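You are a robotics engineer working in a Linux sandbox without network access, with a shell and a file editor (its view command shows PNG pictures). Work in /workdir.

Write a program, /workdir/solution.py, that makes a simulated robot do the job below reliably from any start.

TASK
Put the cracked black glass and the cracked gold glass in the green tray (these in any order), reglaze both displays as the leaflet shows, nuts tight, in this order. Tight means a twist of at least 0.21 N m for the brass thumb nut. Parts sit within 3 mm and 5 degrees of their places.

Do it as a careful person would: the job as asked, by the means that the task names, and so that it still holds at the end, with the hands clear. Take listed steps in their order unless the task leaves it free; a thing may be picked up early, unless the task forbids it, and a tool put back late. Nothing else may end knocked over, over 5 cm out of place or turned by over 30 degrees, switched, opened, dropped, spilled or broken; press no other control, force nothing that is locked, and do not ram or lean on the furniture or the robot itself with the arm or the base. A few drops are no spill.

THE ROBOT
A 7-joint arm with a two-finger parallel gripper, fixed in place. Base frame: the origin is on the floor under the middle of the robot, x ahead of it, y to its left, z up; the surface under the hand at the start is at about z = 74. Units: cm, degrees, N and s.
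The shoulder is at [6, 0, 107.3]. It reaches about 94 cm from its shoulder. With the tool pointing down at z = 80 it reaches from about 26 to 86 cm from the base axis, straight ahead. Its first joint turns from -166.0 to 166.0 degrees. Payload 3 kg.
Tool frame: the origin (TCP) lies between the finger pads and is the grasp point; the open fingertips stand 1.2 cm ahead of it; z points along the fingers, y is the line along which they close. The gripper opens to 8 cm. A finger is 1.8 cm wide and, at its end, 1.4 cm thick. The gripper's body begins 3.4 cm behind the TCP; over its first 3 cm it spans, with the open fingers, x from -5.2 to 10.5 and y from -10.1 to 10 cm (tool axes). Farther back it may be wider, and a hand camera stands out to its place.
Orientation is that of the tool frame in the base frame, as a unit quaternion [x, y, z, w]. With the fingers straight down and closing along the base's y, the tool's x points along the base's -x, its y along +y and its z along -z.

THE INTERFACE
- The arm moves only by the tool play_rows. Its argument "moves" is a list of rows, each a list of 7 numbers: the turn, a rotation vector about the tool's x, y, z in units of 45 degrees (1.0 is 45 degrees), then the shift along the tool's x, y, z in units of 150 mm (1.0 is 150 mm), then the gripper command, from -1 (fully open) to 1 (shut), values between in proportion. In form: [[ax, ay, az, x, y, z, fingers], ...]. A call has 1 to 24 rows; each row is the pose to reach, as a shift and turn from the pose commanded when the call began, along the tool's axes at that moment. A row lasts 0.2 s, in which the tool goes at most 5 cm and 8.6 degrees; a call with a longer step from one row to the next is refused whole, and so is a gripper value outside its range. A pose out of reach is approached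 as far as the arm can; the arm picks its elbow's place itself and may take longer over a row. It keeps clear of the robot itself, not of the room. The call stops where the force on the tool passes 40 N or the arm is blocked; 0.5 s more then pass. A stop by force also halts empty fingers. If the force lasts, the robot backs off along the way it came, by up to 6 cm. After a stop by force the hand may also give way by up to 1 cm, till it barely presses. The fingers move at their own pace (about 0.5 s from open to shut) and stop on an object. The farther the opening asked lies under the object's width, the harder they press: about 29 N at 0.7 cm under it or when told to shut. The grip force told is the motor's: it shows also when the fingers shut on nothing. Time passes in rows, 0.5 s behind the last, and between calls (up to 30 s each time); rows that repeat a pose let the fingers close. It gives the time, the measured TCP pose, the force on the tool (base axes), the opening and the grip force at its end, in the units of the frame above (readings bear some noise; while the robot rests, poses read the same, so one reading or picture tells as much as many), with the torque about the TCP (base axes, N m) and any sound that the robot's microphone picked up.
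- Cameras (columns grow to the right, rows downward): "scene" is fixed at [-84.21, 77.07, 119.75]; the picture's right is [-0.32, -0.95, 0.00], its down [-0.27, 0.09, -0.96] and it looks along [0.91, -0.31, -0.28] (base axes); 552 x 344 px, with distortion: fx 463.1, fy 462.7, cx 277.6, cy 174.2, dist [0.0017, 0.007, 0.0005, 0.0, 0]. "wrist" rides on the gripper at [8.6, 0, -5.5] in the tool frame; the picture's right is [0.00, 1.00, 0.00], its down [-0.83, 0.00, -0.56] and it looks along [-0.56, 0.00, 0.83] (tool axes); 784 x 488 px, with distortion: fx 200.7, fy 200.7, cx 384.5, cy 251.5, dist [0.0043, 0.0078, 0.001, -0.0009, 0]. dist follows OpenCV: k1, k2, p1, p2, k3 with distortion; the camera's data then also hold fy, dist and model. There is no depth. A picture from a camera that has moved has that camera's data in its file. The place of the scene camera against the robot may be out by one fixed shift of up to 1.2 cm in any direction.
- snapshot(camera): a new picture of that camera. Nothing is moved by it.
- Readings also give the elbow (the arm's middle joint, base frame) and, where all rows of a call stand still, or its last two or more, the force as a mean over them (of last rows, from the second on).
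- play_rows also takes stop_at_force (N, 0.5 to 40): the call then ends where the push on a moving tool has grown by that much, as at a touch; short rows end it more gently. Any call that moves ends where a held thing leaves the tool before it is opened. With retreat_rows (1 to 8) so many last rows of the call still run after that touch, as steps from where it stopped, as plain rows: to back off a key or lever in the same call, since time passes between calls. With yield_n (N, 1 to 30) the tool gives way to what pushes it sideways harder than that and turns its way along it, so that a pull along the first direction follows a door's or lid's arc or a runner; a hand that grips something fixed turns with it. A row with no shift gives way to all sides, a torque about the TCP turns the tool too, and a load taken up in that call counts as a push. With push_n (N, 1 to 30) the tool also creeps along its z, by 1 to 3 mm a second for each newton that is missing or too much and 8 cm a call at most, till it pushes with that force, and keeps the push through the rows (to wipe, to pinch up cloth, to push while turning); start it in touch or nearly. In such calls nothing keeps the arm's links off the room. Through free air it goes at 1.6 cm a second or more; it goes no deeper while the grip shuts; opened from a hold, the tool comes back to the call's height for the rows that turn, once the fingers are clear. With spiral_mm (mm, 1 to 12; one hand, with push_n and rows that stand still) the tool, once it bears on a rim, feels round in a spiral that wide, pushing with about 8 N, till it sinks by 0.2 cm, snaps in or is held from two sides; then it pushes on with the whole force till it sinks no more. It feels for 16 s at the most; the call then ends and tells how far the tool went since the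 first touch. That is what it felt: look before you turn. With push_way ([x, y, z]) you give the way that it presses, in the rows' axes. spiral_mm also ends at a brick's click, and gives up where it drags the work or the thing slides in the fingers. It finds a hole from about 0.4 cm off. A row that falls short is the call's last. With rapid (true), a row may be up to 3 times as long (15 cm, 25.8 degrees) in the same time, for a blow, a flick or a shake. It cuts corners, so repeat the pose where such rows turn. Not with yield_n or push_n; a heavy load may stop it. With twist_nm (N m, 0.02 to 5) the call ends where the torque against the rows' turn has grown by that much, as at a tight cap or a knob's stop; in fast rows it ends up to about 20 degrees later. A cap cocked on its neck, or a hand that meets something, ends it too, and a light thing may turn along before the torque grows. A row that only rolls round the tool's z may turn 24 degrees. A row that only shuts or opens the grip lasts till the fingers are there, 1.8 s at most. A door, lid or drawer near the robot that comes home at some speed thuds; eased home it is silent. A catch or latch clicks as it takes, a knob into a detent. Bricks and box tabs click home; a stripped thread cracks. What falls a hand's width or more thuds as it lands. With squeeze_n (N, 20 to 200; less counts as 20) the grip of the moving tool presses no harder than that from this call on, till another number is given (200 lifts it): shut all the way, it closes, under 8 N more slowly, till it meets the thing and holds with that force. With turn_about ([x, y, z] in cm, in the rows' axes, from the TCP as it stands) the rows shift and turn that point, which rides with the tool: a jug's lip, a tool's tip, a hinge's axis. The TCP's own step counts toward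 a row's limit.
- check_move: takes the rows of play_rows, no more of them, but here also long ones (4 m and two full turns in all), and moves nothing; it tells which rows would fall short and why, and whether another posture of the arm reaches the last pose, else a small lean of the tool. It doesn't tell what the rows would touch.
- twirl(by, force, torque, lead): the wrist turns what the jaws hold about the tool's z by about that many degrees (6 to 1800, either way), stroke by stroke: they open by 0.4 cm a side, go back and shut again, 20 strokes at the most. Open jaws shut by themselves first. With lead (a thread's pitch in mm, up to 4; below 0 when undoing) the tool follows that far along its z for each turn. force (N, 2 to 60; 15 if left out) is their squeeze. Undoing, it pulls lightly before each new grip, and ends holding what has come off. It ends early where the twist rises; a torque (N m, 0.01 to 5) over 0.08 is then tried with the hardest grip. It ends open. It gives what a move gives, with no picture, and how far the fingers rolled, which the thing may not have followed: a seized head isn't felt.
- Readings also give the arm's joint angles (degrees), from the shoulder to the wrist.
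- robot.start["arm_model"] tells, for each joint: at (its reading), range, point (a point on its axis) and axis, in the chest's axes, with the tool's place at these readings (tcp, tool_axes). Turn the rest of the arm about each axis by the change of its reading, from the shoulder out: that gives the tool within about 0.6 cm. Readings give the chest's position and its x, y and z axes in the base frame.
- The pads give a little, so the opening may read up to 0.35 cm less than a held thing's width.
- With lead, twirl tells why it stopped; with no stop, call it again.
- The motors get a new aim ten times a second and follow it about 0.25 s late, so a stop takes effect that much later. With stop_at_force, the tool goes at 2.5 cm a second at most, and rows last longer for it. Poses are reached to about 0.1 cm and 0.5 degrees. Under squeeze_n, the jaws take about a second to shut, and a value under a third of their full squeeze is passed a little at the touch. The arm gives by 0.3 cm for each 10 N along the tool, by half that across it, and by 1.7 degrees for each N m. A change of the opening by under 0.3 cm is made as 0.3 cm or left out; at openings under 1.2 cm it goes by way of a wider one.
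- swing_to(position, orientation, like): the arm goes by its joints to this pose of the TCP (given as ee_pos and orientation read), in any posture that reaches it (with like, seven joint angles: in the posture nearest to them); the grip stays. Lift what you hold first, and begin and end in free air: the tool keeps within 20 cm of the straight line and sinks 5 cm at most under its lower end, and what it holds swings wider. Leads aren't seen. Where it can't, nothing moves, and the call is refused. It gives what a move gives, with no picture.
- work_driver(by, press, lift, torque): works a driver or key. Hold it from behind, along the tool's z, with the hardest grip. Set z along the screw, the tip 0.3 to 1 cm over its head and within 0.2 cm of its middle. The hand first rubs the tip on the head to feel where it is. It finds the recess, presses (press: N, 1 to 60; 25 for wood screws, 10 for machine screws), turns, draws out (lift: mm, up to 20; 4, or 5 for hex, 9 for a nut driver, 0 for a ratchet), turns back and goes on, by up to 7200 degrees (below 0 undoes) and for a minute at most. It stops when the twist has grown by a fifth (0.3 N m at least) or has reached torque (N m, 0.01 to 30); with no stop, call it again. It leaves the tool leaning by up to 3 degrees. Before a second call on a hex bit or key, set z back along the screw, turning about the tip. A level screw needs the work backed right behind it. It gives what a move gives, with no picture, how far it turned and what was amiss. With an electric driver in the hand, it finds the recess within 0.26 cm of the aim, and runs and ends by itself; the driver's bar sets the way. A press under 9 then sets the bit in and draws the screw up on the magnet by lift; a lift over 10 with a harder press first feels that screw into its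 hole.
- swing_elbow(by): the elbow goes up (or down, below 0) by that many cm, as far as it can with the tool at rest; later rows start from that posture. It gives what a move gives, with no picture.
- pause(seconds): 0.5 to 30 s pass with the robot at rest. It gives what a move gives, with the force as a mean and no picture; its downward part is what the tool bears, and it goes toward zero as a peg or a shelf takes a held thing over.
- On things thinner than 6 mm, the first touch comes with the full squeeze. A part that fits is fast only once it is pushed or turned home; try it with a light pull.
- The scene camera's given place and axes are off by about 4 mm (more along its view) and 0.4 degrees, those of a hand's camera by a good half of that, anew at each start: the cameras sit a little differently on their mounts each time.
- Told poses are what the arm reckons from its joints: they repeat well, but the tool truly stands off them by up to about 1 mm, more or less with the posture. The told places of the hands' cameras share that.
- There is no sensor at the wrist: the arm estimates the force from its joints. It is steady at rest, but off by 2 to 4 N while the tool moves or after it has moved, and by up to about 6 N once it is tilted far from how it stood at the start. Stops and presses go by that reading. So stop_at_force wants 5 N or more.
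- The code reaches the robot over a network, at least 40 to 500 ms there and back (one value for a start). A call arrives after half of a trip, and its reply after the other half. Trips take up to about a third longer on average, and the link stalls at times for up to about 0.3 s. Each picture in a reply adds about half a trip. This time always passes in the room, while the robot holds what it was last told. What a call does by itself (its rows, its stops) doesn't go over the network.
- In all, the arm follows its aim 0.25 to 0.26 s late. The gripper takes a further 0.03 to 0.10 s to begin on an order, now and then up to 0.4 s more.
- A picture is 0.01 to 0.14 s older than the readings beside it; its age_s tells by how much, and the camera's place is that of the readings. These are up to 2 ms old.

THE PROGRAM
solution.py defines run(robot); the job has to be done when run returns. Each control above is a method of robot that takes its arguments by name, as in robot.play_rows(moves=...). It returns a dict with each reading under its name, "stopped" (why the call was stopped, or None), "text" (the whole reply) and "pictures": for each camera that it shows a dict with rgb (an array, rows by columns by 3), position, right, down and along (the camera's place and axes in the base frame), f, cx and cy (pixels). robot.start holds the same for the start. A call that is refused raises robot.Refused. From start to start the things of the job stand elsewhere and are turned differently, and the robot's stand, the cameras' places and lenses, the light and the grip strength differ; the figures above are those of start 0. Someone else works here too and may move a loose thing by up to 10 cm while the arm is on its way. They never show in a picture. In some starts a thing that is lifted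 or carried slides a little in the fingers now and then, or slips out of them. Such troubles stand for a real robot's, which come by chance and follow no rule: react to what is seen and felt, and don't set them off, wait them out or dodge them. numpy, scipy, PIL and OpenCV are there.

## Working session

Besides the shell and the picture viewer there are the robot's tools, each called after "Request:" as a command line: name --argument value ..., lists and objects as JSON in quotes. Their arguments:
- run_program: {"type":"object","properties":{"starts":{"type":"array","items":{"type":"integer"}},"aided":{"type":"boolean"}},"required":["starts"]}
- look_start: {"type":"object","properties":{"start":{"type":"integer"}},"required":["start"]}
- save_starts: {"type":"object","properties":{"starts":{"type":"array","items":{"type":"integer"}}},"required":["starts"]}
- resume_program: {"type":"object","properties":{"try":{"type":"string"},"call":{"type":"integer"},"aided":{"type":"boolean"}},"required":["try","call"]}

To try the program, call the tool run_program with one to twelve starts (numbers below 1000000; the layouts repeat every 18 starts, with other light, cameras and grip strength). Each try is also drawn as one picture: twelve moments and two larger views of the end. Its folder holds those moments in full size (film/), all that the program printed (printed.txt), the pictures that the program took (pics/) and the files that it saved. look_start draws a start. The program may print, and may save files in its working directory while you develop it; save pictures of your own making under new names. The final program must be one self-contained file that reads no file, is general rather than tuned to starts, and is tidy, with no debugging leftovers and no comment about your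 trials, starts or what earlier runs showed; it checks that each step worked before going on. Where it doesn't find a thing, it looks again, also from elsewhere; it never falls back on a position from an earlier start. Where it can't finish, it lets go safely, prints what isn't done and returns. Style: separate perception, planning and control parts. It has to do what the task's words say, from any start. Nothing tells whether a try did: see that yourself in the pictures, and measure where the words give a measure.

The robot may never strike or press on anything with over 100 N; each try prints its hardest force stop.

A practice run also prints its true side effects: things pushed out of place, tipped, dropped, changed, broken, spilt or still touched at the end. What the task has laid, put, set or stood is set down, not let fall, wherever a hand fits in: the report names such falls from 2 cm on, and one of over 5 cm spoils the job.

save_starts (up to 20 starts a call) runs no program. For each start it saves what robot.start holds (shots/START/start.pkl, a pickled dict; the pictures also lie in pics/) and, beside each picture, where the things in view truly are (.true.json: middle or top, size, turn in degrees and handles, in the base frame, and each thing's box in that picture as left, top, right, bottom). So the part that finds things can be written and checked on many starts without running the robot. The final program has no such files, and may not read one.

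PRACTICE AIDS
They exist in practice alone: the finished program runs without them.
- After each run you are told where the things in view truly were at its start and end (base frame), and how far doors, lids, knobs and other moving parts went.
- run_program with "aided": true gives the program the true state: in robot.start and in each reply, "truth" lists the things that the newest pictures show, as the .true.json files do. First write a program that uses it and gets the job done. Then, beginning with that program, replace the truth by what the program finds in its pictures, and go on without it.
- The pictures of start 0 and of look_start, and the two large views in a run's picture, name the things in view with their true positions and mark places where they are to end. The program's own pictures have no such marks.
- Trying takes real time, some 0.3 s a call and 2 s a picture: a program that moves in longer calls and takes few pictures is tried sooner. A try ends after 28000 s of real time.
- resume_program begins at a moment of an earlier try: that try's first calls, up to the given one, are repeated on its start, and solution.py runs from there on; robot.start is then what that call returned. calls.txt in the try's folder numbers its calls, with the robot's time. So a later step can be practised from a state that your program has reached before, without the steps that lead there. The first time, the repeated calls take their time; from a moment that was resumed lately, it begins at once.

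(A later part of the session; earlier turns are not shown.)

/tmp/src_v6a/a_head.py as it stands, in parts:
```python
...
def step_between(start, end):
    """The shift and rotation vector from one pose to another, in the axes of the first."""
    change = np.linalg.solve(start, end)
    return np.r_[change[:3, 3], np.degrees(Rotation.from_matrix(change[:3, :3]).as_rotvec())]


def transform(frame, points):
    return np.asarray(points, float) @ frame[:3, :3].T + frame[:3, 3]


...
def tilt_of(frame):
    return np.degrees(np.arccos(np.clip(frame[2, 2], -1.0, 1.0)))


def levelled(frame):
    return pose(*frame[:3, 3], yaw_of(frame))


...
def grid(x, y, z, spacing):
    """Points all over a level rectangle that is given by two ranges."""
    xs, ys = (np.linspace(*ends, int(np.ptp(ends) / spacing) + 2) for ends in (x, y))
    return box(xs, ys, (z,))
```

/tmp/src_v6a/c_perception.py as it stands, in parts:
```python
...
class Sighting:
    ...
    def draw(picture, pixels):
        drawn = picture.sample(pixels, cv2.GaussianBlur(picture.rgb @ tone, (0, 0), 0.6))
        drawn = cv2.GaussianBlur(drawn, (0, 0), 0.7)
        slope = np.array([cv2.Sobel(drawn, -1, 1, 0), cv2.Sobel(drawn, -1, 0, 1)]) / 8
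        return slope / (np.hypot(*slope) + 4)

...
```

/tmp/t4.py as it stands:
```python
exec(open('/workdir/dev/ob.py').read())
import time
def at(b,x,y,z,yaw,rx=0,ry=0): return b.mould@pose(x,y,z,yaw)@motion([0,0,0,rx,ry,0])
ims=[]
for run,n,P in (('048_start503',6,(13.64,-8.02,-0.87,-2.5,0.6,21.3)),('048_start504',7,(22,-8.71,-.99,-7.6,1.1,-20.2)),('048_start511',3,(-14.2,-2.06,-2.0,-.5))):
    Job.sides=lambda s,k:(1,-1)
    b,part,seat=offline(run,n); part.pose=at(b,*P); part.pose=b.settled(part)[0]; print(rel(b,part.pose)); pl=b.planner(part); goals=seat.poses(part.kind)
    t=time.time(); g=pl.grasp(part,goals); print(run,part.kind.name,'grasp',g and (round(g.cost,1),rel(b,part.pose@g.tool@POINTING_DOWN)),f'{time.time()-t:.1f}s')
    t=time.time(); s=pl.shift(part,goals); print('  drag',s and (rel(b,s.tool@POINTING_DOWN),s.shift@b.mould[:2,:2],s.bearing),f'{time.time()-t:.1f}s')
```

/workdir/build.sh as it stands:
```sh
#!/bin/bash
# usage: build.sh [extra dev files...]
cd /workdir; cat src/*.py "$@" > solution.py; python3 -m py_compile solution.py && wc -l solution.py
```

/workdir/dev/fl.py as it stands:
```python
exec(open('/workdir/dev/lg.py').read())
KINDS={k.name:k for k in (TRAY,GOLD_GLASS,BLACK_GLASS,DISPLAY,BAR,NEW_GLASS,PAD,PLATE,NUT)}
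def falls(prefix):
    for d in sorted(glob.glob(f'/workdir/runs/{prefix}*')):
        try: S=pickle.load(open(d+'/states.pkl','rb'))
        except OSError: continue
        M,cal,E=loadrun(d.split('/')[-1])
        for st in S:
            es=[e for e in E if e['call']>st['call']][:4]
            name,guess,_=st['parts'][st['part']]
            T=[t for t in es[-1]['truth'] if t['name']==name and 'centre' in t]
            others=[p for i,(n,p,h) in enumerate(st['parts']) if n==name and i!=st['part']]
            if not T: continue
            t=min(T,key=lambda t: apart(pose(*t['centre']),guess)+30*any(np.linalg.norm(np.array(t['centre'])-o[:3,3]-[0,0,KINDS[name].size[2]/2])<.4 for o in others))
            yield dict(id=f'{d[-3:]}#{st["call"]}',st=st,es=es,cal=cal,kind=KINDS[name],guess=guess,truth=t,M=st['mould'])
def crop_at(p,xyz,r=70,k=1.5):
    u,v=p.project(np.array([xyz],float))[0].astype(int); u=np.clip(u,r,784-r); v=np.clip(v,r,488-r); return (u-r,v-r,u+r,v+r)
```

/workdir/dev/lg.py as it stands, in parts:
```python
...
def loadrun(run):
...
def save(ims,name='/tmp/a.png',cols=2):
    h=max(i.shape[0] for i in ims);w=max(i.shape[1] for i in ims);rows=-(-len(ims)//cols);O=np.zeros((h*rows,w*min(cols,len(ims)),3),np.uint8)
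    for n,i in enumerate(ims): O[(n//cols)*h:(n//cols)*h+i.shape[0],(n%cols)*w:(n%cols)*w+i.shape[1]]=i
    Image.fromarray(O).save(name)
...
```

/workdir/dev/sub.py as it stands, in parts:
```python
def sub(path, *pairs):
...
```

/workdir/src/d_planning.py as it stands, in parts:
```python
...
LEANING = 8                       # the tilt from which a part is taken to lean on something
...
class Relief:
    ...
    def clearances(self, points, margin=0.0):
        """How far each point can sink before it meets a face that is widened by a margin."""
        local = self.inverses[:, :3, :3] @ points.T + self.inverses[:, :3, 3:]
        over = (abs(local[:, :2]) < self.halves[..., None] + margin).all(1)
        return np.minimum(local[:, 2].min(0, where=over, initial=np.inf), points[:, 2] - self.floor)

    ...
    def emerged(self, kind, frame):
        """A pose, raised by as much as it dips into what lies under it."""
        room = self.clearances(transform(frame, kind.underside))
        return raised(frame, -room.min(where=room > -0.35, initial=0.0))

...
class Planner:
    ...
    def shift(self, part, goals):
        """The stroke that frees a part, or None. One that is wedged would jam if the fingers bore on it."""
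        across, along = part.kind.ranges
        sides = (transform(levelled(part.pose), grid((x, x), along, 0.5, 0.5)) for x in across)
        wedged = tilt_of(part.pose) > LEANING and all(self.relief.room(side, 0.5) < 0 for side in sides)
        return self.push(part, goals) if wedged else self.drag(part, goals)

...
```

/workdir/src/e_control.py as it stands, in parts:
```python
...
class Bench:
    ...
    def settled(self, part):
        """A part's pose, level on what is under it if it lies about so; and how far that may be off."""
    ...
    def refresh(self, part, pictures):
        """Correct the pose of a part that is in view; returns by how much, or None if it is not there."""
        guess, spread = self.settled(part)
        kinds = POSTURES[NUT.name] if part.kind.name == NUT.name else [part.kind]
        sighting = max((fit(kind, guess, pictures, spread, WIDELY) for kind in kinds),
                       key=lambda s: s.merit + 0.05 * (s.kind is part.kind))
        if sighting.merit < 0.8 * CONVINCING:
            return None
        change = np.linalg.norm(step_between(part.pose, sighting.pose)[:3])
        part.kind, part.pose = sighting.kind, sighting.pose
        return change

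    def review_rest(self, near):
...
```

```bash
cd /workdir && cut -c1-190 $(ls -d runs/05*_start504 | tail -1)/trace.txt
```

```text
start
  LOOK_FOR new white glass #1
   found (22.00 -8.73 -1.03 y-7.5 t1.1,-20.5) m0.78 NEW_GLASS TRUTH (21.82 -8.73 -0.83 y-7.9) tilt 17
   taken as NEW_GLASS (22.00 -8.73 -0.69 y-7.5 t1.1,-20.5)
  locate bonding mould
  #15 locate       (-0.02 -0.01 -0.08 y0.0 t-0.0,0.0) m0.70 moved 0.08/0.1 err[ 0.07 -0.07]
   same
  drag plan False cpu 9
  SHOVE #15 (21.03 -16.27 -0.13 y82.5 t0.0,-0.0) by [0.67 5.06]
  #18 refresh      (22.14 -8.78 -0.82 y-9.2 t0.1,-18.2) m0.50 moved 0.42/3.2 err[ 0.2  -0.26]
  pedestals (26.93 -6.63 0.50 y-7.5 t0.0,-0.0) (17.77 -5.42 0.50 y-7.5 t0.0,-0.0)
  put_back holding=False
  LOOK_FOR new white glass #26
   found (22.60 -4.22 -0.93 y-7.4 t0.6,-18.3) m0.79 NEW_GLASS TRUTH (22.45 -4.28 -0.73 y-6.9) tilt 17
   taken as NEW_GLASS (22.60 -4.22 -0.82 y-7.4 t0.6,-18.3)
  drag plan False cpu 18
  SHOVE #36 (21.63 -11.76 -0.20 y82.6 t0.0,-0.0) by [0.53 4.07]
  #39 refresh      (22.73 -3.94 -1.07 y-7.2 t0.3,-16.5) m0.49 moved 0.40/1.9 err[0.44 0.04]
  pedestals (27.33 -3.85 0.50 y-7.2 t0.0,-0.0) (18.16 -2.68 0.50 y-7.2 t0.0,-0.0)
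  put_back holding=False
  LOOK_FOR new white glass #47
   found (23.07 -0.81 -0.90 y-7.2 t0.4,-17.9) m0.76 NEW_GLASS TRUTH (22.94 -0.81 -0.83 y-6.9) tilt 17
   taken as NEW_GLASS (23.07 -0.81 -0.61 y-7.2 t0.4,-17.9)
new white glass at (23.07 -0.81 -0.61 y-7.2 t0.4,-17.9) t=767.4 #57
  #60 refresh      (23.12 -0.88 -0.97 y-6.9 t1.0,-18.4) m0.82 moved 0.63/0.9 err[ 0.08 -0.18]
  grasp NONE
  put_back holding=False
  LOOK_FOR new white glass #60
   found (23.06 -0.79 -0.94 y-7.2 t0.5,-17.7) m0.81 NEW_GLASS TRUTH (22.94 -0.81 -0.83 y-6.9) tilt 17
   taken as NEW_GLASS (23.06 -0.79 -0.63 y-7.2 t0.5,-17.7)
  locate bonding mould
  #74 locate       (-0.01 -0.04 -0.06 y0.0 t-0.1,0.1) m0.71 moved 0.08/0.1 err[ 0.06 -0.1 ]
   same
  #77 refresh      (23.12 -0.87 -0.98 y-6.9 t1.0,-18.6) m0.81 moved 0.62/1.1 err[ 0.08 -0.17]
  grasp NONE
  put_back holding=False
  LOOK_FOR new white glass #77
   found (23.04 -0.80 -0.91 y-7.3 t0.2,-17.6) m0.79 NEW_GLASS TRUTH (22.94 -0.81 -0.83 y-6.9) tilt 17
   taken as NEW_GLASS (23.04 -0.80 -0.60 y-7.3 t0.2,-17.6)
  locate bonding mould
  #91 locate       (-0.01 -0.00 -0.03 y0.0 t-0.0,-0.0) m0.71 moved 0.03/0.1 err[ 0.08 -0.07]
   same
  #94 refresh      (23.11 -0.86 -0.97 y-6.9 t1.1,-18.1) m0.80 moved 0.64/1.2 err[ 0.09 -0.16]
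  #97 refresh      (23.11 -0.90 -0.99 y-7.0 t1.2,-17.9) m0.86 moved 0.31/0.3 err[ 0.06 -0.19]
  grasp h90 [ 0.11  3.71 -0.4 ] lean 10 open 7.2
  #103 refresh      (23.11 -0.89 -0.95 y-6.9 t0.7,-18.4) m0.81 moved 0.25/0.7 err[ 0.07 -0.18]
  #108 measure_hold (-4.13 0.00 3.46 y-0.7 t-0.7,0.2) m0.68 moved 0.07/1.2 err[ 0.08 -0.05] hold[ 3.77 -0.02  1.2 ]
  #111 measure_hold (-4.20 0.01 2.02 y-0.2 t-0.3,0.7) m0.88 moved 0.02/0.8 err[ 0.13 -0.09] hold[ 3.77 -0.03  1.22]
  #116 measure_hold (-4.20 -0.04 1.67 y-0.2 t0.3,0.0) m0.91 moved 0.01/0.2 err[ 0.1  -0.13] hold[ 3.78 -0.04  1.22]
  #119 check        (-4.19 -0.04 0.79 y0.0 t0.4,-0.1) m0.96 moved 0.01/0.3 err[ 0.1  -0.13]
  put_back holding=False
real 223s cpu 38s pictures 48
```

```bash
cd /workdir && cat > /tmp/e.py <<'E'
exec(open('/workdir/dev/sub.py').read())
sub('src/d_planning.py',
("transform(levelled(part.pose), grid((x, x), along, 0.5, 0.5)) for x in across","transform(part.pose, grid((x, x), along, 0, 0.5)) for x in across"),
('''        """A pose, raised by as much as it dips into what lies under it."""
        room = self.clearances(transform(frame, kind.underside))
''','''        """A tilted pose, raised by as much as its lower half dips into what lies under it."""
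        points = transform(frame, kind.underside)
        room = self.clearances(points[points[:, 2] < frame[2, 3]])
'''))
sub('src/e_control.py',
('''        change = np.linalg.norm(step_between(part.pose, sighting.pose)[:3])
        part.kind, part.pose = sighting.kind, sighting.pose
        return change
''','''        before, part.kind, part.pose = part.pose, sighting.kind, sighting.pose
        if tilt_of(part.pose) > LEANING:
            part.pose = self.settled(part)[0]
        return np.linalg.norm(step_between(before, part.pose)[:3])
'''))
E
python3 /tmp/e.py; python3 /tmp/t4.py; YAW=0 OLD=1 python3 dev/mk2.py 048_start503 6 1 /tmp/lim.py
```

```text
(13.64 -8.02 -0.68 y-2.5 t0.6,21.3)
048_start503 new white glass grasp None 0.7s
  drag ('(13.71 -8.03 0.70 y165.0 t-0.0,-0.0)', array([-0.47, -8.99]), True) 0.3s
(22.00 -8.71 -0.71 y-7.6 t1.1,-20.2)
048_start504 new white glass grasp None 0.6s
  drag ('(21.02 -16.25 -0.15 y82.4 t-0.0,-0.0)', array([0.67, 5.06]), False) 4.1s
(-14.20 -2.06 -2.00 y-0.5 t0.0,0.0)
048_start511 bare display grasp None 0.7s
  drag ('(-14.23 -5.56 -0.60 y15.0 t-0.0,-0.0)', array([-0.05, -7.  ]), True) 8.7s
1925 solution.py
['tray', 'glass', 'glass', 'pad', 'pad', 'glass', 'display', 'bar', 'bar', 'nut', 'nut', 'plate', 'glass', 'display'] 6 2
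```

Request:
resume_program --try "048_start503" --call 265 --aided true

```text
start 503: the program ran to its end; ended at 621 s after 90 calls; force stops 0; side effects: none; picture: runs/057_start503/film.png
truly, at the start (base frame, cm): cracked black glass middle [14.9, 58.5, 76.8], turned -42.0 degrees; scrap top [31.6, 67.1, 74.4], turned -45.0 degrees; cracked gold glass middle [21.7, 52.3, 76.8], turned -42.0 degrees; bare display middle [13.8, 57.3, 76.6], turned -42.0 degrees; new white glass middle [48.6, 24.2, 76.6], turned -45.0 degrees; orange press pad middle [6.1, 64.1, 76.7], turned -53.0 degrees; black guide bar middle [57.3, 54.0, 74.7], turned -68.0 degrees; bare display middle [20.6, 51.2, 76.6], turned -42.0 degrees; new white glass middle [55.2, 17.7, 76.6], turned -45.0 degrees; orange press pad middle [24.9, 81.3, 76.7], turned -32.0 degrees; black guide bar middle [35.1, 32.1, 74.7], turned 136.0 degrees; clear press plate middle [68.6, 33.0, 75.7], turned 90.0 degrees; brass thumb nut middle [42.8, 15.5, 74.7], turned 99.0 degrees; brass thumb nut middle [62.3, 10.6, 74.7], turned 27.0 degrees; new glass rest middle [51.9, 20.9, 75.2], turned -45.0 degrees; bonding mould middle [42.7, 44.3, 76.8], turned -45.0 degrees
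truly, at the end (base frame, cm): cracked black glass middle [30.6, 68.2, 74.7], turned -45.0 degrees; scrap top [31.6, 67.1, 74.4], turned -45.0 degrees; cracked gold glass middle [32.8, 66.1, 74.5], turned -45.0 degrees; bare display middle [39.8, 47.3, 76.7], turned -45.0 degrees; new white glass middle [45.7, 41.3, 76.9], turned 135.0 degrees; orange press pad middle [6.1, 64.1, 76.7], turned -53.0 degrees; black guide bar middle [47.3, 48.8, 76.7], turned -45.0 degrees; bare display middle [45.8, 41.3, 76.7], turned -45.0 degrees; new white glass middle [55.2, 17.7, 76.6], turned -45.0 degrees; orange press pad middle [24.9, 81.3, 76.7], turned -32.0 degrees; black guide bar middle [38.2, 39.7, 76.7], turned 135.0 degrees; clear press plate middle [68.6, 33.0, 75.7], turned 90.0 degrees; brass thumb nut middle [42.8, 15.5, 74.7], turned 99.0 degrees; brass thumb nut middle [62.3, 10.6, 74.7], turned 27.0 degrees; bonding mould middle [42.7, 44.3, 76.8], turned -45.0 degrees; new glass rest middle [51.9, 20.9, 75.2], turned -45.0 degrees
Stopped: enough. Not done: lay the new glasses; lay the press pads; set the press plate over the studs; put the nuts on the studs; tighten the nuts.
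```

```bash
cd /workdir && cut -c1-190 $(ls -d runs/05*_start503 | tail -1)/trace.txt
```

```text
start
  LOOK_FOR new white glass #1
   found (13.66 -8.02 -0.83 y-2.5 t0.6,20.8) m0.79 NEW_GLASS TRUTH (13.69 -7.93 -0.72 y178.0) tilt 161
   taken as NEW_GLASS (13.66 -8.02 -0.71 y-2.5 t0.6,20.8)
  locate bonding mould
  #15 locate       (-0.02 -0.03 -0.04 y-0.0 t-0.0,0.0) m0.61 moved 0.06/0.1 err[-0.   -0.11]
   same
  drag plan True cpu 8
  SHOVE #15 (13.74 -8.02 0.68 y165.0 t-0.0,-0.0) by [-0.46 -8.99]
  #18 refresh      (13.69 -8.01 -0.78 y-2.4 t0.3,19.4) m0.62 moved 0.07/1.4 err[-0.06 -0.05]
  #20 STOP lower<_lower<shove: in row 14: the force on the tool changed by as much as was ask F=[-0.2, -1.3, 4.5] w=2.16
  pedestals (18.36 -10.02 0.50 y-0.1 t0.0,-0.0)
  put_back holding=False
  LOOK_FOR new white glass #26
   found (13.32 -15.22 -1.89 y-0.6 t0.1,-3.2) m0.81 NEW_GLASS TRUTH (13.27 -15.15 -1.72 y179.0) tilt 177
   taken as NEW_GLASS (13.32 -15.22 -1.89 y-0.6 t0.1,-3.2)
  drag plan True cpu 15
  SHOVE #36 (13.31 -15.22 -0.49 y-180.0 t0.0,-0.0) by [-2.77 -1.12]
  #40 refresh      (13.30 -15.20 -1.83 y-0.5 t-0.1,-3.6) m0.80 moved 0.07/0.5 err[-0.02 -0.06]
  #42 STOP lower<_lower<shove: in row 17: the force on the tool changed by as much as was ask F=[1.4, -1.1, 3.5] w=2.16
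  pedestals (18.36 -10.02 0.50 y-0.1 t0.0,-0.0)
  put_back holding=False
  LOOK_FOR new white glass #44
   found (11.09 -15.99 -2.04 y-0.4 t0.3,0.1) m0.82 NEW_GLASS TRUTH (11.08 -15.93 -1.92 y-180.0 ) tilt 180
   taken as NEW_GLASS (11.09 -15.99 -2.00 y-0.4 t0.0,0.0)
new white glass at (11.09 -15.99 -2.00 y-0.4 t0.0,0.0) t=568.5 #54
  #57 refresh      (11.07 -16.02 -2.02 y-0.4 t0.0,0.0) m0.82 moved 0.03/0.0 err[-0.07 -0.06]
  grasp h90 [-0.  -2.  -0.2] lean 0 open 7.2
  #62 STOP lower<_lower<pick: in row 12: the force on the tool changed by as much as was ask F=[-1.3, -0.8, 2.6] w=7.25
  #63 refresh      (11.07 -16.01 -1.99 y-0.4 t-0.0,0.0) m0.85 moved 0.01/0.0 err[-0.06 -0.06]
  #68 measure_hold (4.18 -0.01 3.42 y0.0 t-0.0,0.0) m0.99 moved 0.02/0.1 err[-0.01 -0.07] hold[-2.04 -0.01  1.22]
  #71 measure_hold (4.17 -0.07 1.71 y0.1 t-0.0,-0.0) m0.93 moved 0.01/0.1 err[-0.06 -0.11] hold[-2.03 -0.01  1.21]
  #74 STOP lower<_lower<place: in row 6: the force on the tool changed by as much as was aske F=[1.1, 0.0, 2.5] w=5.67
  #75 measure_hold (4.15 0.07 1.15 y0.0 t3.1,0.1) m0.85 moved 0.09/2.7 err[ 0.02 -0.09] hold[-2.04 -0.01  1.12]
  #78 measure_hold (4.19 -0.02 1.75 y-0.0 t0.0,-0.0) m0.98 moved 0.01/0.2 err[-0.02 -0.09] hold[-2.03 -0.02  1.12]
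  LEAD_IN
  #84 measure_hold (4.23 -0.01 0.83 y0.0 t0.0,0.1) m0.84 moved 0.02/0.1 err[ 0.01 -0.1 ] hold[-2.05 -0.01  1.12]
  #87 check        (4.20 0.06 0.80 y-0.0 t-0.1,0.2) m0.87 moved 0.08/0.2 err[ 0.05 -0.04]
  put_back holding=False
real 178s cpu 20s pictures 31
```

```bash
cd /workdir && cat > /tmp/t7.py <<'E'
exec(open('/workdir/dev/ob.py').read())
ims=[]
for run,calls in (('057_start503',(57,87)),('056_start504',(94,119))):
    M,cal,E=loadrun(run)
    for e in E:
        if e['call'] in calls:
            p=pic(e,cal); ims.append(draw(p,[],(230,60,550,380),2,1,.9)[::1,::1])
M,cal,E=loadrun('048_start510'); e=[e for e in E if e['call']>182][0]; ims.append(draw(pic(e,cal),[],(230,60,550,380),2,1,.9))
save([cv2.resize(i,None,fx=.6,fy=.6,interpolation=cv2.INTER_AREA) for i in ims],cols=5)
E
python3 /tmp/t7.py
```

```text
(no output)
```

View /tmp/a.png

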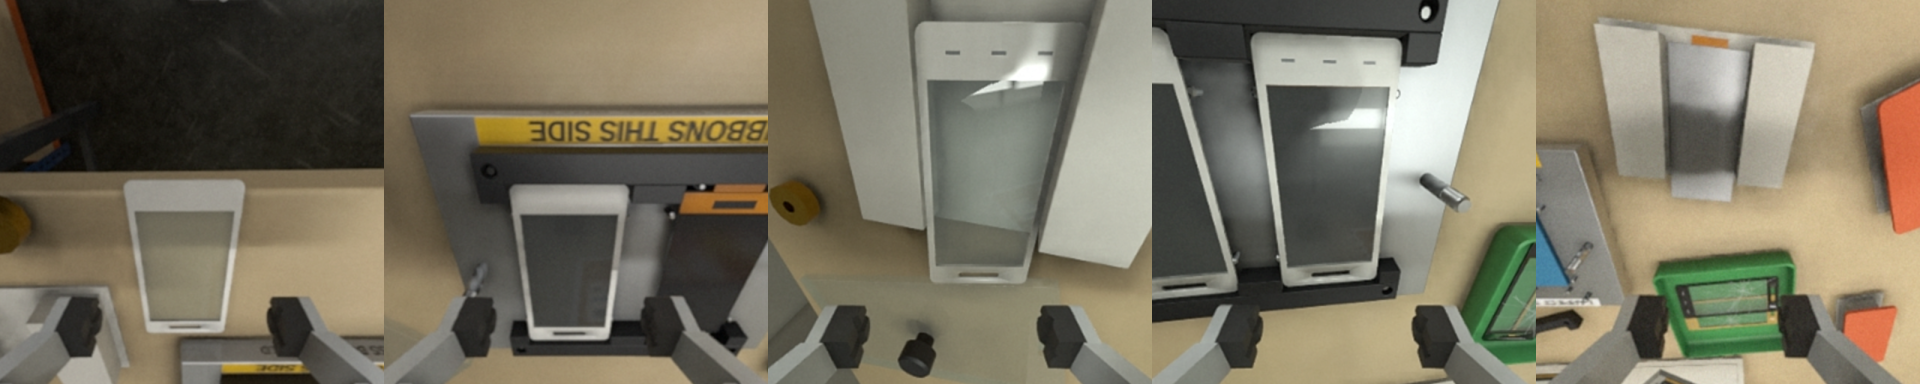

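```bash
cd /workdir && cp -r src /tmp/src_v6b && ./build.sh
```

```text
1792 solution.py
```

Request:
run_program --starts '[600,601,602,603,604,605,606,607,608,609,610,611]'

```text
start 600: the program ran to its end; ended at 1259 s after 642 calls; force stops 0; side effects: none; picture: runs/058_start600/film.png
truly, at the start (base frame, cm): cracked black glass middle [11.0, 55.9, 76.8], turned -50.0 degrees; scrap top [26.5, 68.5, 74.4], turned -127.0 degrees; cracked gold glass middle [16.9, 48.9, 76.8], turned -50.0 degrees; bare display middle [9.8, 54.8, 76.6], turned -50.0 degrees; new white glass middle [44.2, 21.3, 76.6], turned -49.0 degrees; orange press pad middle [3.0, 65.0, 76.7], turned -17.0 degrees; black guide bar middle [50.0, 52.4, 74.7], turned 154.0 degrees; bare display middle [15.7, 47.8, 76.6], turned -50.0 degrees; new white glass middle [50.3, 14.4, 76.6], turned -49.0 degrees; orange press pad middle [16.8, 83.3, 76.7], turned -32.0 degrees; black guide bar middle [23.6, 33.7, 74.7], turned 138.0 degrees; clear press plate middle [59.4, 31.7, 75.7], turned -45.0 degrees; brass thumb nut middle [56.3, 11.1, 74.7], turned -49.0 degrees; brass thumb nut middle [73.4, 49.0, 74.7], turned 163.0 degrees; display rest middle [12.7, 51.3, 75.2], turned -50.0 degrees; bonding mould middle [35.6, 44.3, 76.8], turned -45.0 degrees
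truly, at the end (base frame, cm): cracked black glass middle [25.5, 67.3, 74.7], turned 53.0 degrees; scrap top [26.5, 68.5, 74.4], turned -127.0 degrees; cracked gold glass middle [27.3, 69.7, 74.5], turned 53.0 degrees; bare display middle [32.6, 47.3, 76.7], turned -45.0 degrees; new white glass middle [32.6, 47.4, 76.9], turned -45.0 degrees; orange press pad middle [38.7, 41.3, 77.2], turned -45.0 degrees; black guide bar middle [40.1, 48.9, 76.7], turned -45.0 degrees; new white glass middle [38.6, 41.4, 76.9], turned -45.0 degrees; orange press pad middle [32.6, 47.2, 77.2], turned 135.0 degrees; black guide bar middle [31.0, 39.7, 76.7], turned 135.0 degrees; clear press plate middle [35.7, 44.2, 79.2], turned -45.0 degrees; brass thumb nut middle [42.5, 37.3, 79.0], turned 16.0 degrees; brass thumb nut middle [28.7, 51.2, 79.0], turned 117.0 degrees; bonding mould middle [35.6, 44.2, 76.8], turned -45.0 degrees; new glass rest middle [47.2, 17.9, 75.2], turned -49.0 degrees; display rest middle [12.7, 51.3, 75.2], turned -50.0 degrees
Both displays are reglazed and the nuts are tight.

start 601: the program ran to its end; ended at 1237 s after 606 calls; force stops 0; side effects: none; picture: runs/058_start601/film.png
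truly, at the start (base frame, cm): cracked black glass middle [14.7, 49.5, 76.8], turned -44.0 degrees; scrap top [33.2, 60.0, 74.4], turned -35.0 degrees; cracked gold glass middle [21.4, 43.1, 76.8], turned -44.0 degrees; bare display middle [13.6, 48.3, 76.6], turned -44.0 degrees; new white glass middle [42.9, 12.5, 76.6], turned -37.0 degrees; orange press pad middle [2.8, 55.3, 76.7], turned -71.0 degrees; black guide bar middle [49.7, 48.9, 74.7], turned -55.0 degrees; bare display middle [20.3, 42.0, 76.6], turned -44.0 degrees; new white glass middle [50.3, 7.0, 76.6], turned -37.0 degrees; orange press pad middle [19.5, 72.5, 76.7], turned -47.0 degrees; black guide bar middle [24.6, 27.5, 74.7], turned -27.0 degrees; clear press plate middle [65.5, 22.8, 75.7], turned -125.0 degrees; brass thumb nut middle [54.4, -1.8, 74.7], turned 34.0 degrees; brass thumb nut middle [62.0, 3.4, 74.7], turned -77.0 degrees; display rest middle [17.0, 45.2, 75.2], turned -44.0 degrees; press pad rest middle [2.8, 55.3, 75.2], turned -71.0 degrees
truly, at the end (base frame, cm): cracked black glass middle [32.0, 60.8, 74.7], turned -35.0 degrees; scrap top [33.2, 60.0, 74.4], turned -35.0 degrees; cracked gold glass middle [34.5, 59.2, 74.5], turned -35.0 degrees; new white glass middle [36.1, 36.6, 76.9], turned -45.0 degrees; orange press pad middle [42.1, 30.7, 77.2], turned -45.0 degrees; black guide bar middle [43.6, 38.2, 76.7], turned -45.0 degrees; new white glass middle [42.0, 30.7, 76.9], turned -45.0 degrees; orange press pad middle [36.0, 36.6, 77.2], turned -45.0 degrees; black guide bar middle [34.6, 29.1, 76.7], turned 135.0 degrees; clear press plate middle [39.1, 33.6, 79.2], turned -45.0 degrees; brass thumb nut middle [46.0, 26.7, 79.0], turned 111.0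 degrees; brass thumb nut middle [32.1, 40.6, 79.0], turned 17.0 degrees; bonding mould middle [39.1, 33.7, 76.8], turned -45.0 degrees; display rest middle [17.0, 45.2, 75.2], turned -44.0 degrees; green tray middle [33.2, 60.0, 75.2], turned -35.0 degrees; leaflet middle [63.9, 58.7, 87.3], turned -47.0 degrees
Both displays are reglazed and the nuts are tight.

start 602: the program ran to its end; ended at 1323 s after 609 calls; force stops 0; side effects: none; picture: runs/058_start602/film.png
truly, at the start (base frame, cm): cracked black glass middle [12.9, 54.8, 76.8], turned -39.0 degrees; scrap top [28.1, 63.6, 74.4], turned -45.0 degrees; cracked gold glass middle [20.0, 49.0, 76.8], turned -39.0 degrees; bare display middle [11.9, 53.6, 76.6], turned -39.0 degrees; new white glass middle [47.6, 22.8, 76.6], turned -49.0 degrees; orange press pad middle [2.0, 61.7, 76.7], turned -60.0 degrees; black guide bar middle [47.6, 56.6, 74.7], turned 176.0 degrees; bare display middle [19.0, 47.7, 76.6], turned -39.0 degrees; new white glass middle [53.6, 15.8, 76.6], turned -49.0 degrees; orange press pad middle [21.7, 77.9, 76.7], turned -54.0 degrees; black guide bar middle [25.3, 31.7, 74.7], turned -36.0 degrees; clear press plate middle [69.9, 32.2, 75.7], turned -55.0 degrees; brass thumb nut middle [60.6, 12.0, 74.7], turned -22.0 degrees; brass thumb nut middle [38.8, 17.2, 74.7], turned -44.0 degrees; bonding mould middle [39.2, 40.7, 76.8], turned -45.0 degrees; display rest middle [15.5, 50.6, 75.2], turned -39.0 degrees
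truly, at the end (base frame, cm): cracked black glass middle [27.0, 64.6, 74.7], turned -45.0 degrees; scrap top [28.1, 63.6, 74.4], turned -45.0 degrees; cracked gold glass middle [29.1, 62.5, 74.5], turned -45.0 degrees; new white glass middle [36.2, 43.6, 76.9], turned -45.0 degrees; orange press pad middle [36.1, 43.7, 77.2], turned -45.0 degrees; black guide bar middle [43.8, 45.2, 76.7], turned -45.0 degrees; new white glass middle [42.2, 37.7, 76.9], turned -45.0 degrees; orange press pad middle [42.2, 37.6, 77.2], turned 135.0 degrees; black guide bar middle [34.6, 36.1, 76.7], turned 135.0 degrees; clear press plate middle [39.2, 40.7, 79.2], turned -45.0 degrees; brass thumb nut middle [46.1, 33.8, 79.0], turned 46.0 degrees; brass thumb nut middle [32.2, 47.7, 79.0], turned -67.0 degrees; bonding mould middle [39.2, 40.7, 76.8], turned -45.0 degrees; green tray middle [28.1, 63.6, 75.2], turned -45.0 degrees; display rest middle [15.5, 50.6, 75.2], turned -39.0 degrees; press pad rest middle [21.6, 77.9, 75.2], turned -54.0 degrees
Both displays are reglazed and the nuts are tight.

start 603: the program ran to its end; ended at 1233 s after 605 calls; force stops 0; side effects: none; picture: runs/058_start603/film.png
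truly, at the start (base frame, cm): cracked black glass middle [40.0, 39.3, 76.8], turned -76.0 degrees; scrap top [64.1, 35.3, 74.4], turned -112.0 degrees; cracked gold glass middle [42.1, 30.3, 76.8], turned -76.0 degrees; bare display middle [38.4, 38.9, 76.6], turned -76.0 degrees; new white glass middle [42.2, -9.6, 76.6], turned -88.0 degrees; orange press pad middle [43.7, 50.8, 76.7], turned -105.0 degrees; black guide bar middle [67.2, 11.9, 74.7], turned -116.0 degrees; bare display middle [40.6, 30.0, 76.6], turned -76.0 degrees; new white glass middle [42.6, -18.8, 76.6], turned -88.0 degrees; orange press pad middle [61.6, 53.7, 76.7], turned -79.0 degrees; black guide bar middle [34.3, 12.1, 74.7], turned -88.0 degrees; clear press plate middle [59.2, -18.1, 75.7], turned 96.0 degrees; brass thumb nut middle [41.2, -27.7, 74.7], turned 131.0 degrees; brass thumb nut middle [32.2, -14.3, 74.7], turned 80.0 degrees; display rest middle [39.5, 34.4, 75.2], turned -76.0 degrees; press pad rest middle [43.7, 50.8, 75.2], turned -105.0 degrees
truly, at the end (base frame, cm): cracked black glass middle [63.5, 34.0, 74.7], turned -113.0 degrees; scrap top [64.1, 35.3, 74.4], turned -113.0 degrees; cracked gold glass middle [64.6, 36.8, 74.5], turned -112.0 degrees; new white glass middle [51.5, 15.3, 76.9], turned -90.0 degrees; orange press pad middle [51.5, 6.9, 77.2], turned -90.0 degrees; black guide bar middle [57.9, 11.1, 76.7], turned -90.0 degrees; new white glass middle [51.5, 6.9, 76.9], turned -90.0 degrees; orange press pad middle [51.5, 15.3, 77.2], turned 90.0 degrees; black guide bar middle [45.1, 11.2, 76.7], turned 90.0 degrees; clear press plate middle [51.5, 11.1, 79.2], turned 90.0 degrees; brass thumb nut middle [51.5, 1.3, 79.0], turned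 -139.0 degrees; brass thumb nut middle [51.5, 20.9, 79.0], turned -146.0 degrees; bonding mould middle [51.5, 11.1, 76.8], turned -90.0 degrees; new glass rest middle [42.4, -14.2, 75.2], turned -88.0 degrees; leaflet middle [86.2, 10.2, 87.3], turned -93.0 degrees; display rest middle [39.5, 34.4, 75.2], turned -76.0 degrees
Both displays are reglazed and the nuts are tight.

start 604: the program ran to its end; ended at 1292 s after 645 calls; force stops 0; side effects: none; picture: runs/058_start604/film.png
truly, at the start (base frame, cm): cracked black glass middle [61.2, -1.6, 76.8], turned -138.0 degrees; scrap top [70.6, -21.0, 74.4], turned -135.0 degrees; cracked gold glass middle [54.4, -7.8, 76.8], turned -138.0 degrees; bare display middle [60.1, -0.4, 76.6], turned -138.0 degrees; new white glass middle [27.8, -38.1, 76.6], turned -129.0 degrees; orange press pad middle [70.1, 4.7, 76.7], turned -126.0 degrees; black guide bar middle [59.6, -46.6, 74.7], turned 30.0 degrees; bare display middle [53.3, -6.6, 76.6], turned -138.0 degrees; new white glass middle [22.0, -45.2, 76.6], turned -129.0 degrees; orange press pad middle [83.6, -10.9, 76.7], turned -112.0 degrees; black guide bar middle [40.5, -17.4, 74.7], turned 38.0 degrees; clear press plate middle [38.0, -59.6, 75.7], turned -114.0 degrees; brass thumb nut middle [14.5, -47.5, 74.7], turned 155.0 degrees; brass thumb nut middle [18.5, -56.3, 74.7], turned -53.0 degrees; new glass rest middle [24.9, -41.6, 75.2], turned -129.0 degrees; bonding mould middle [47.8, -32.1, 76.8], turned -135.0 degrees
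truly, at the end (base frame, cm): cracked black glass middle [71.6, -19.8, 74.7], turned -135.0 degrees; scrap top [70.6, -21.0, 74.4], turned -135.0 degrees; cracked gold glass middle [69.5, -22.0, 74.5], turned -135.0 degrees; bare display middle [50.7, -29.1, 76.7], turned -135.0 degrees; new white glass middle [50.9, -29.1, 76.9], turned -135.0 degrees; orange press pad middle [50.8, -29.1, 77.2], turned -136.0 degrees; black guide bar middle [52.4, -36.6, 76.7], turned -135.0 degrees; new white glass middle [44.8, -35.0, 76.9], turned -135.0 degrees; orange press pad middle [44.8, -35.0, 77.2], turned -135.0 degrees; black guide bar middle [43.3, -27.6, 76.7], turned 45.0 degrees; clear press plate middle [47.7, -32.1, 79.2], turned -135.0 degrees; brass thumb nut middle [54.7, -25.1, 79.0], turned -97.0 degrees; brass thumb nut middle [40.9, -39.0, 79.0], turned -12.0 degrees; bonding mould middle [47.8, -32.1, 76.8], turned -135.0 degrees; new glass rest middle [24.9, -41.6, 75.2], turned -129.0 degrees; leaflet middle [72.8, -57.1, 87.3], turned -135.0 degrees
Both displays are reglazed and the nuts are tight.

start 605: the program ran to its end; ended at 1169 s after 588 calls; force stops 0; side effects: none; picture: runs/058_start605/film.png
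truly, at the start (base frame, cm): cracked black glass middle [27.0, 65.1, 76.8], turned -41.0 degrees; scrap top [42.2, 74.5, 74.4], turned -47.0 degrees; cracked gold glass middle [33.9, 59.2, 76.8], turned -41.0 degrees; bare display middle [25.9, 63.9, 76.6], turned -41.0 degrees; new white glass middle [52.1, 27.7, 76.6], turned -46.0 degrees; orange press pad middle [9.2, 66.7, 76.7], turned -79.0 degrees; black guide bar middle [57.4, 61.0, 74.7], turned -54.0 degrees; bare display middle [32.9, 57.9, 76.6], turned -41.0 degrees; new white glass middle [58.5, 21.2, 76.6], turned -46.0 degrees; orange press pad middle [24.9, 79.1, 76.7], turned -56.0 degrees; black guide bar middle [37.0, 34.5, 74.7], turned 137.0 degrees; clear press plate middle [75.4, 33.4, 75.7], turned -96.0 degrees; brass thumb nut middle [59.4, 11.2, 74.7], turned -82.0 degrees; brass thumb nut middle [66.2, 19.1, 74.7], turned 50.0 degrees; new glass rest middle [55.3, 24.4, 75.2], turned -46.0 degrees; bonding mould middle [46.2, 47.8, 76.8], turned -45.0 degrees
truly, at the end (base frame, cm): cracked black glass middle [43.5, 73.6, 74.7], turned 133.0 degrees; scrap top [42.2, 74.5, 74.4], turned -47.0 degrees; cracked gold glass middle [41.3, 75.6, 74.5], turned 133.0 degrees; new white glass middle [43.2, 50.7, 76.9], turned -45.0 degrees; orange press pad middle [43.2, 50.7, 77.2], turned -45.0 degrees; black guide bar middle [50.7, 52.3, 76.7], turned -45.0 degrees; new white glass middle [49.2, 44.8, 76.9], turned -45.0 degrees; orange press pad middle [49.2, 44.8, 77.2], turned 135.0 degrees; black guide bar middle [41.7, 43.2, 76.7], turned 135.0 degrees; clear press plate middle [46.2, 47.8, 79.2], turned -45.0 degrees; brass thumb nut middle [53.1, 40.9, 79.0], turned -6.0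 degrees; brass thumb nut middle [39.2, 54.7, 79.0], turned 121.0 degrees; bonding mould middle [46.2, 47.8, 76.8], turned -45.0 degrees; display rest middle [29.4, 60.9, 75.2], turned -41.0 degrees; green tray middle [42.2, 74.5, 75.2], turned -47.0 degrees; press pad rest middle [24.9, 79.1, 75.2], turned -56.0 degrees
Both displays are reglazed and the nuts are tight.

start 606: the program ran to its end; ended at 1153 s after 594 calls; force stops 0; side effects: none; picture: runs/058_start606/film.png
truly, at the start (base frame, cm): cracked black glass middle [15.4, 60.8, 76.8], turned -46.0 degrees; scrap top [31.1, 66.0, 74.4], turned -72.0 degrees; cracked gold glass middle [21.8, 54.2, 76.8], turned -46.0 degrees; bare display middle [14.2, 59.7, 76.6], turned -46.0 degrees; new white glass middle [55.6, 22.1, 76.6], turned -38.0 degrees; orange press pad middle [8.5, 68.9, 76.7], turned -59.0 degrees; black guide bar middle [55.2, 58.1, 74.7], turned -61.0 degrees; bare display middle [20.6, 53.1, 76.6], turned -46.0 degrees; new white glass middle [62.8, 16.4, 76.6], turned -38.0 degrees; orange press pad middle [21.2, 81.4, 76.7], turned -44.0 degrees; black guide bar middle [28.9, 37.3, 74.7], turned 139.0 degrees; clear press plate middle [70.5, 35.2, 75.7], turned -57.0 degrees; brass thumb nut middle [46.2, 23.5, 74.7], turned 52.0 degrees; brass thumb nut middle [36.4, 20.8, 74.7], turned -86.0 degrees; display rest middle [17.4, 56.4, 75.2], turned -46.0 degrees; press pad rest middle [8.5, 68.9, 75.2], turned -59.0 degrees
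truly, at the end (base frame, cm): cracked black glass middle [31.6, 64.7, 74.7], turned -73.0 degrees; scrap top [31.1, 66.0, 74.4], turned -72.0 degrees; cracked gold glass middle [30.6, 67.6, 74.5], turned -73.0 degrees; new white glass middle [39.7, 47.2, 76.9], turned -45.0 degrees; orange press pad middle [45.6, 41.3, 77.2], turned -45.0 degrees; black guide bar middle [47.2, 48.8, 76.7], turned -45.0 degrees; new white glass middle [45.7, 41.3, 76.9], turned -45.0 degrees; orange press pad middle [39.7, 47.2, 77.2], turned 135.0 degrees; black guide bar middle [38.1, 39.7, 76.7], turned 135.0 degrees; clear press plate middle [42.7, 44.2, 79.2], turned -45.0 degrees; brass thumb nut middle [35.7, 51.2, 79.0], turned 52.0 degrees; brass thumb nut middle [49.6, 37.3, 79.0], turned -124.0 degrees; bonding mould middle [42.6, 44.2, 76.8], turned -45.0 degrees; new glass rest middle [59.2, 19.2, 75.2], turned -38.0 degrees; leaflet middle [67.7, 69.3, 87.3], turned -45.0 degrees; green tray middle [31.1, 66.0, 75.2], turned -72.0 degrees
Both displays are reglazed and the nuts are tight.

start 607: the program ran to its end; ended at 1215 s after 559 calls; force stops 0; side effects: none; picture: runs/058_start607/film.png
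truly, at the start (base frame, cm): cracked black glass middle [43.1, 34.0, 76.8], turned -87.0 degrees; scrap top [59.9, 27.3, 74.4], turned 88.0 degrees; cracked gold glass middle [43.7, 24.8, 76.8], turned -87.0 degrees; bare display middle [41.5, 33.9, 76.6], turned -87.0 degrees; new white glass middle [46.6, -17.6, 76.6], turned -86.0 degrees; orange press pad middle [38.4, 43.3, 76.7], turned -89.0 degrees; black guide bar middle [65.1, 3.2, 74.7], turned -101.0 degrees; bare display middle [42.1, 24.7, 76.6], turned -87.0 degrees; new white glass middle [47.2, -26.8, 76.6], turned -86.0 degrees; orange press pad middle [56.7, 47.1, 76.7], turned -98.0 degrees; black guide bar middle [33.7, 3.6, 74.7], turned 95.0 degrees; clear press plate middle [68.7, -24.9, 75.7], turned -179.0 degrees; brass thumb nut middle [44.4, -34.9, 74.7], turned 15.0 degrees; brass thumb nut middle [33.9, -20.5, 74.7], turned 90.0 degrees; new glass rest middle [46.9, -22.2, 75.2], turned -86.0 degrees; bonding mould middle [51.5, 6.1, 76.8], turned -90.0 degrees
truly, at the end (base frame, cm): cracked black glass middle [59.9, 25.8, 74.7], turned -92.0 degrees; scrap top [59.9, 27.3, 74.4], turned 88.0 degrees; cracked gold glass middle [60.0, 28.8, 74.5], turned -92.0 degrees; bare display middle [51.4, 10.4, 76.7], turned -90.0 degrees; new white glass middle [51.4, 10.3, 76.9], turned -90.0 degrees; orange press pad middle [51.4, 1.9, 77.2], turned -91.0 degrees; black guide bar middle [57.8, 6.1, 76.7], turned -90.0 degrees; new white glass middle [51.4, 1.9, 76.9], turned -90.0 degrees; orange press pad middle [51.3, 10.4, 77.2], turned -90.0 degrees; black guide bar middle [45.0, 6.1, 76.7], turned 90.0 degrees; clear press plate middle [51.3, 6.2, 79.2], turned -90.0 degrees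; brass thumb nut middle [51.4, -3.6, 79.0], turned 116.0 degrees; brass thumb nut middle [51.4, 16.0, 79.0], turned 175.0 degrees; bonding mould middle [51.4, 6.2, 76.8], turned -90.0 degrees; new glass rest middle [46.9, -22.2, 75.2], turned -86.0 degrees; leaflet middle [81.8, 12.9, 87.3], turned -93.0 degrees
Both displays are reglazed and the nuts are tight.

start 608: the program ran to its end; ended at 1172 s after 582 calls; force stops 0; side effects: none; picture: runs/058_start608/film.png
truly, at the start (base frame, cm): cracked black glass middle [18.0, 50.8, 76.8], turned -43.0 degrees; scrap top [31.6, 60.0, 74.4], turned -45.0 degrees; cracked gold glass middle [24.8, 44.6, 76.8], turned -43.0 degrees; bare display middle [17.0, 49.6, 76.6], turned -43.0 degrees; new white glass middle [56.5, 16.9, 76.6], turned -25.0 degrees; orange press pad middle [9.5, 61.0, 76.7], turned -18.0 degrees; black guide bar middle [51.0, 53.1, 74.7], turned -4.0 degrees; bare display middle [23.7, 43.4, 76.6], turned -43.0 degrees; new white glass middle [64.8, 13.0, 76.6], turned -25.0 degrees; orange press pad middle [21.0, 71.0, 76.7], turned -50.0 degrees; black guide bar middle [28.5, 28.9, 74.7], turned 130.0 degrees; clear press plate middle [71.1, 29.1, 75.7], turned -44.0 degrees; brass thumb nut middle [55.5, 3.4, 74.7], turned 28.0 degrees; brass thumb nut middle [37.8, 14.8, 74.7], turned -63.0 degrees; bonding mould middle [42.7, 37.2, 76.8], turned -45.0 degrees; display rest middle [20.3, 46.5, 75.2], turned -43.0 degrees
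truly, at the end (base frame, cm): cracked black glass middle [30.5, 61.0, 74.7], turned -46.0 degrees; scrap top [31.6, 60.0, 74.4], turned -45.0 degrees; cracked gold glass middle [32.8, 58.7, 74.5], turned -45.0 degrees; new white glass middle [39.8, 40.1, 76.9], turned -45.0 degrees; orange press pad middle [39.8, 40.1, 77.2], turned -45.0 degrees; black guide bar middle [47.3, 41.7, 76.7], turned -45.0 degrees; new white glass middle [45.7, 34.2, 76.9], turned -45.0 degrees; orange press pad middle [45.7, 34.2, 77.2], turned -45.0 degrees; black guide bar middle [38.2, 32.6, 76.7], turned 135.0 degrees; clear press plate middle [42.7, 37.2, 79.2], turned -45.0 degrees; brass thumb nut middle [49.7, 30.3, 79.0], turned 113.0 degrees; brass thumb nut middle [35.8, 44.1, 79.0], turned -75.0 degrees; bonding mould middle [42.7, 37.2, 76.8], turned -45.0 degrees; display rest middle [20.3, 46.5, 75.2], turned -43.0 degrees; green tray middle [31.6, 60.0, 75.2], turned -45.0 degrees; press pad rest middle [21.0, 71.1, 75.2], turned -50.0 degrees
Both displays are reglazed and the nuts are tight.

start 609: the program ran to its end; ended at 1347 s after 615 calls; force stops 0; side effects: none; picture: runs/058_start609/film.png
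truly, at the start (base frame, cm): cracked black glass middle [21.6, 59.1, 76.8], turned -47.0 degrees; scrap top [37.6, 66.3, 74.4], turned -45.0 degrees; cracked gold glass middle [27.9, 52.3, 76.8], turned -47.0 degrees; bare display middle [20.4, 58.0, 76.6], turned -47.0 degrees; new white glass middle [53.7, 23.0, 76.6], turned -45.0 degrees; orange press pad middle [16.5, 67.9, 76.7], turned -51.0 degrees; black guide bar middle [62.9, 50.5, 74.7], turned -43.0 degrees; bare display middle [26.7, 51.3, 76.6], turned -47.0 degrees; new white glass middle [60.3, 16.5, 76.6], turned -45.0 degrees; orange press pad middle [31.0, 83.2, 76.7], turned -42.0 degrees; black guide bar middle [38.9, 33.4, 74.7], turned 120.0 degrees; clear press plate middle [77.3, 31.6, 75.7], turned -96.0 degrees; brass thumb nut middle [68.7, 14.7, 74.7], turned 112.0 degrees; brass thumb nut middle [66.9, 7.9, 74.7], turned -60.0 degrees; display rest middle [23.6, 54.6, 75.2], turned -47.0 degrees; bonding mould middle [49.8, 44.3, 76.8], turned -45.0 degrees
truly, at the end (base frame, cm): cracked black glass middle [36.5, 67.4, 74.7], turned -45.0 degrees; scrap top [37.6, 66.3, 74.4], turned -45.0 degrees; cracked gold glass middle [38.6, 65.3, 74.5], turned -45.0 degrees; new white glass middle [46.8, 47.2, 76.9], turned -45.0 degrees; orange press pad middle [52.7, 41.3, 77.2], turned -45.0 degrees; black guide bar middle [54.3, 48.8, 76.7], turned -45.0 degrees; new white glass middle [52.7, 41.3, 76.9], turned -45.0 degrees; orange press pad middle [46.7, 47.2, 77.2], turned 135.0 degrees; black guide bar middle [45.2, 39.7, 76.7], turned 135.0 degrees; clear press plate middle [49.7, 44.1, 79.2], turned -45.0 degrees; brass thumb nut middle [42.8, 51.2, 79.0], turned -162.0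 degrees; brass thumb nut middle [56.7, 37.3, 79.0], turned 19.0 degrees; bonding mould middle [49.7, 44.3, 76.8], turned -45.0 degrees; green tray middle [37.6, 66.3, 75.2], turned -45.0 degrees; display rest middle [23.6, 54.6, 75.2], turned -47.0 degrees; leaflet middle [67.1, 72.1, 87.3], turned -37.0 degrees
Both displays are reglazed and the nuts are tight.

start 610: the program ran to its end; ended at 1260 s after 574 calls; force stops 0; side effects: none; picture: runs/058_start610/film.png
truly, at the start (base frame, cm): cracked black glass middle [9.5, 57.2, 76.8], turned -50.0 degrees; scrap top [25.1, 69.7, 74.4], turned -43.0 degrees; cracked gold glass middle [15.4, 50.1, 76.8], turned -50.0 degrees; bare display middle [8.3, 56.2, 76.6], turned -50.0 degrees; new white glass middle [40.8, 21.0, 76.6], turned -31.0 degrees; orange press pad middle [-0.4, 61.9, 76.7], turned -36.0 degrees; black guide bar middle [49.5, 56.4, 74.7], turned 109.0 degrees; bare display middle [14.2, 49.1, 76.6], turned -50.0 degrees; new white glass middle [48.7, 16.3, 76.6], turned -31.0 degrees; orange press pad middle [9.3, 75.3, 76.7], turned -71.0 degrees; black guide bar middle [28.9, 32.3, 74.7], turned 140.0 degrees; clear press plate middle [61.4, 31.6, 75.7], turned -45.0 degrees; brass thumb nut middle [57.0, 13.2, 74.7], turned -40.0 degrees; display rest middle [11.2, 52.6, 75.2], turned -50.0 degrees; press pad rest middle [-0.4, 61.9, 75.2], turned -36.0 degrees; press pad rest middle [9.3, 75.3, 75.2], turned -71.0 degrees
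truly, at the end (base frame, cm): cracked black glass middle [24.0, 70.8, 74.7], turned -43.0 degrees; scrap top [25.1, 69.7, 74.4], turned -43.0 degrees; cracked gold glass middle [26.2, 68.7, 74.5], turned -43.0 degrees; bare display middle [32.6, 47.3, 76.7], turned -45.0 degrees; new white glass middle [32.7, 47.3, 76.9], turned -45.0 degrees; orange press pad middle [38.7, 41.3, 77.2], turned -46.0 degrees; black guide bar middle [40.2, 48.8, 76.7], turned -45.0 degrees; new white glass middle [38.6, 41.3, 76.9], turned -45.0 degrees; orange press pad middle [32.8, 47.2, 77.2], turned -45.0 degrees; black guide bar middle [31.1, 39.7, 76.7], turned 135.0 degrees; clear press plate middle [35.6, 44.3, 79.2], turned -45.0 degrees; brass thumb nut middle [28.7, 51.2, 79.0], turned 50.0 degrees; brass thumb nut middle [42.5, 37.3, 79.0], turned -156.0 degrees; bonding mould middle [35.6, 44.3, 76.8], turned -45.0 degrees; display rest middle [11.2, 52.6, 75.2], turned -50.0 degrees; green tray middle [25.1, 69.7, 75.2], turned -43.0 degrees
Both displays are reglazed and the nuts are tight.

start 611: the program ran to its end; ended at 1159 s after 538 calls; force stops 0; side effects: none; picture: runs/058_start611/film.png
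truly, at the start (base frame, cm): cracked black glass middle [14.9, 58.5, 76.8], turned -42.0 degrees; scrap top [31.6, 67.1, 74.4], turned -45.0 degrees; cracked gold glass middle [21.7, 52.3, 76.8], turned -42.0 degrees; bare display middle [13.8, 57.3, 76.6], turned -42.0 degrees; new white glass middle [48.6, 24.2, 76.6], turned -45.0 degrees; orange press pad middle [6.1, 64.1, 76.7], turned -53.0 degrees; black guide bar middle [57.3, 54.0, 74.7], turned -68.0 degrees; bare display middle [20.6, 51.2, 76.6], turned -42.0 degrees; new white glass middle [55.2, 17.7, 76.6], turned -45.0 degrees; orange press pad middle [24.9, 81.3, 76.7], turned -32.0 degrees; black guide bar middle [35.1, 32.1, 74.7], turned 136.0 degrees; clear press plate middle [68.6, 33.0, 75.7], turned 90.0 degrees; brass thumb nut middle [42.8, 15.5, 74.7], turned 99.0 degrees; brass thumb nut middle [62.3, 10.6, 74.7], turned 27.0 degrees; bonding mould middle [42.7, 44.3, 76.8], turned -45.0 degrees; display rest middle [17.2, 54.3, 75.2], turned -42.0 degrees
truly, at the end (base frame, cm): cracked black glass middle [30.6, 68.2, 74.7], turned -45.0 degrees; scrap top [31.6, 67.1, 74.4], turned -45.0 degrees; cracked gold glass middle [32.7, 66.1, 74.5], turned -45.0 degrees; new white glass middle [39.8, 47.3, 76.9], turned -45.0 degrees; orange press pad middle [39.8, 47.3, 77.2], turned -45.0 degrees; black guide bar middle [47.2, 48.8, 76.7], turned -45.0 degrees; new white glass middle [45.7, 41.3, 76.9], turned -45.0 degrees; orange press pad middle [45.7, 41.3, 77.2], turned 135.0 degrees; black guide bar middle [38.2, 39.7, 76.7], turned 134.0 degrees; clear press plate middle [42.6, 44.3, 79.2], turned 135.0 degrees; brass thumb nut middle [35.8, 51.2, 79.0], turned -123.0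 degrees; brass thumb nut middle [49.6, 37.3, 79.0], turned 96.0 degrees; bonding mould middle [42.7, 44.2, 76.8], turned -45.0 degrees; new glass rest middle [51.9, 20.9, 75.2], turned -45.0 degrees; leaflet middle [67.7, 69.3, 87.3], turned -45.0 degrees; green tray middle [31.6, 67.1, 75.2], turned -45.0 degrees
Both displays are reglazed and the nuts are tight.
```

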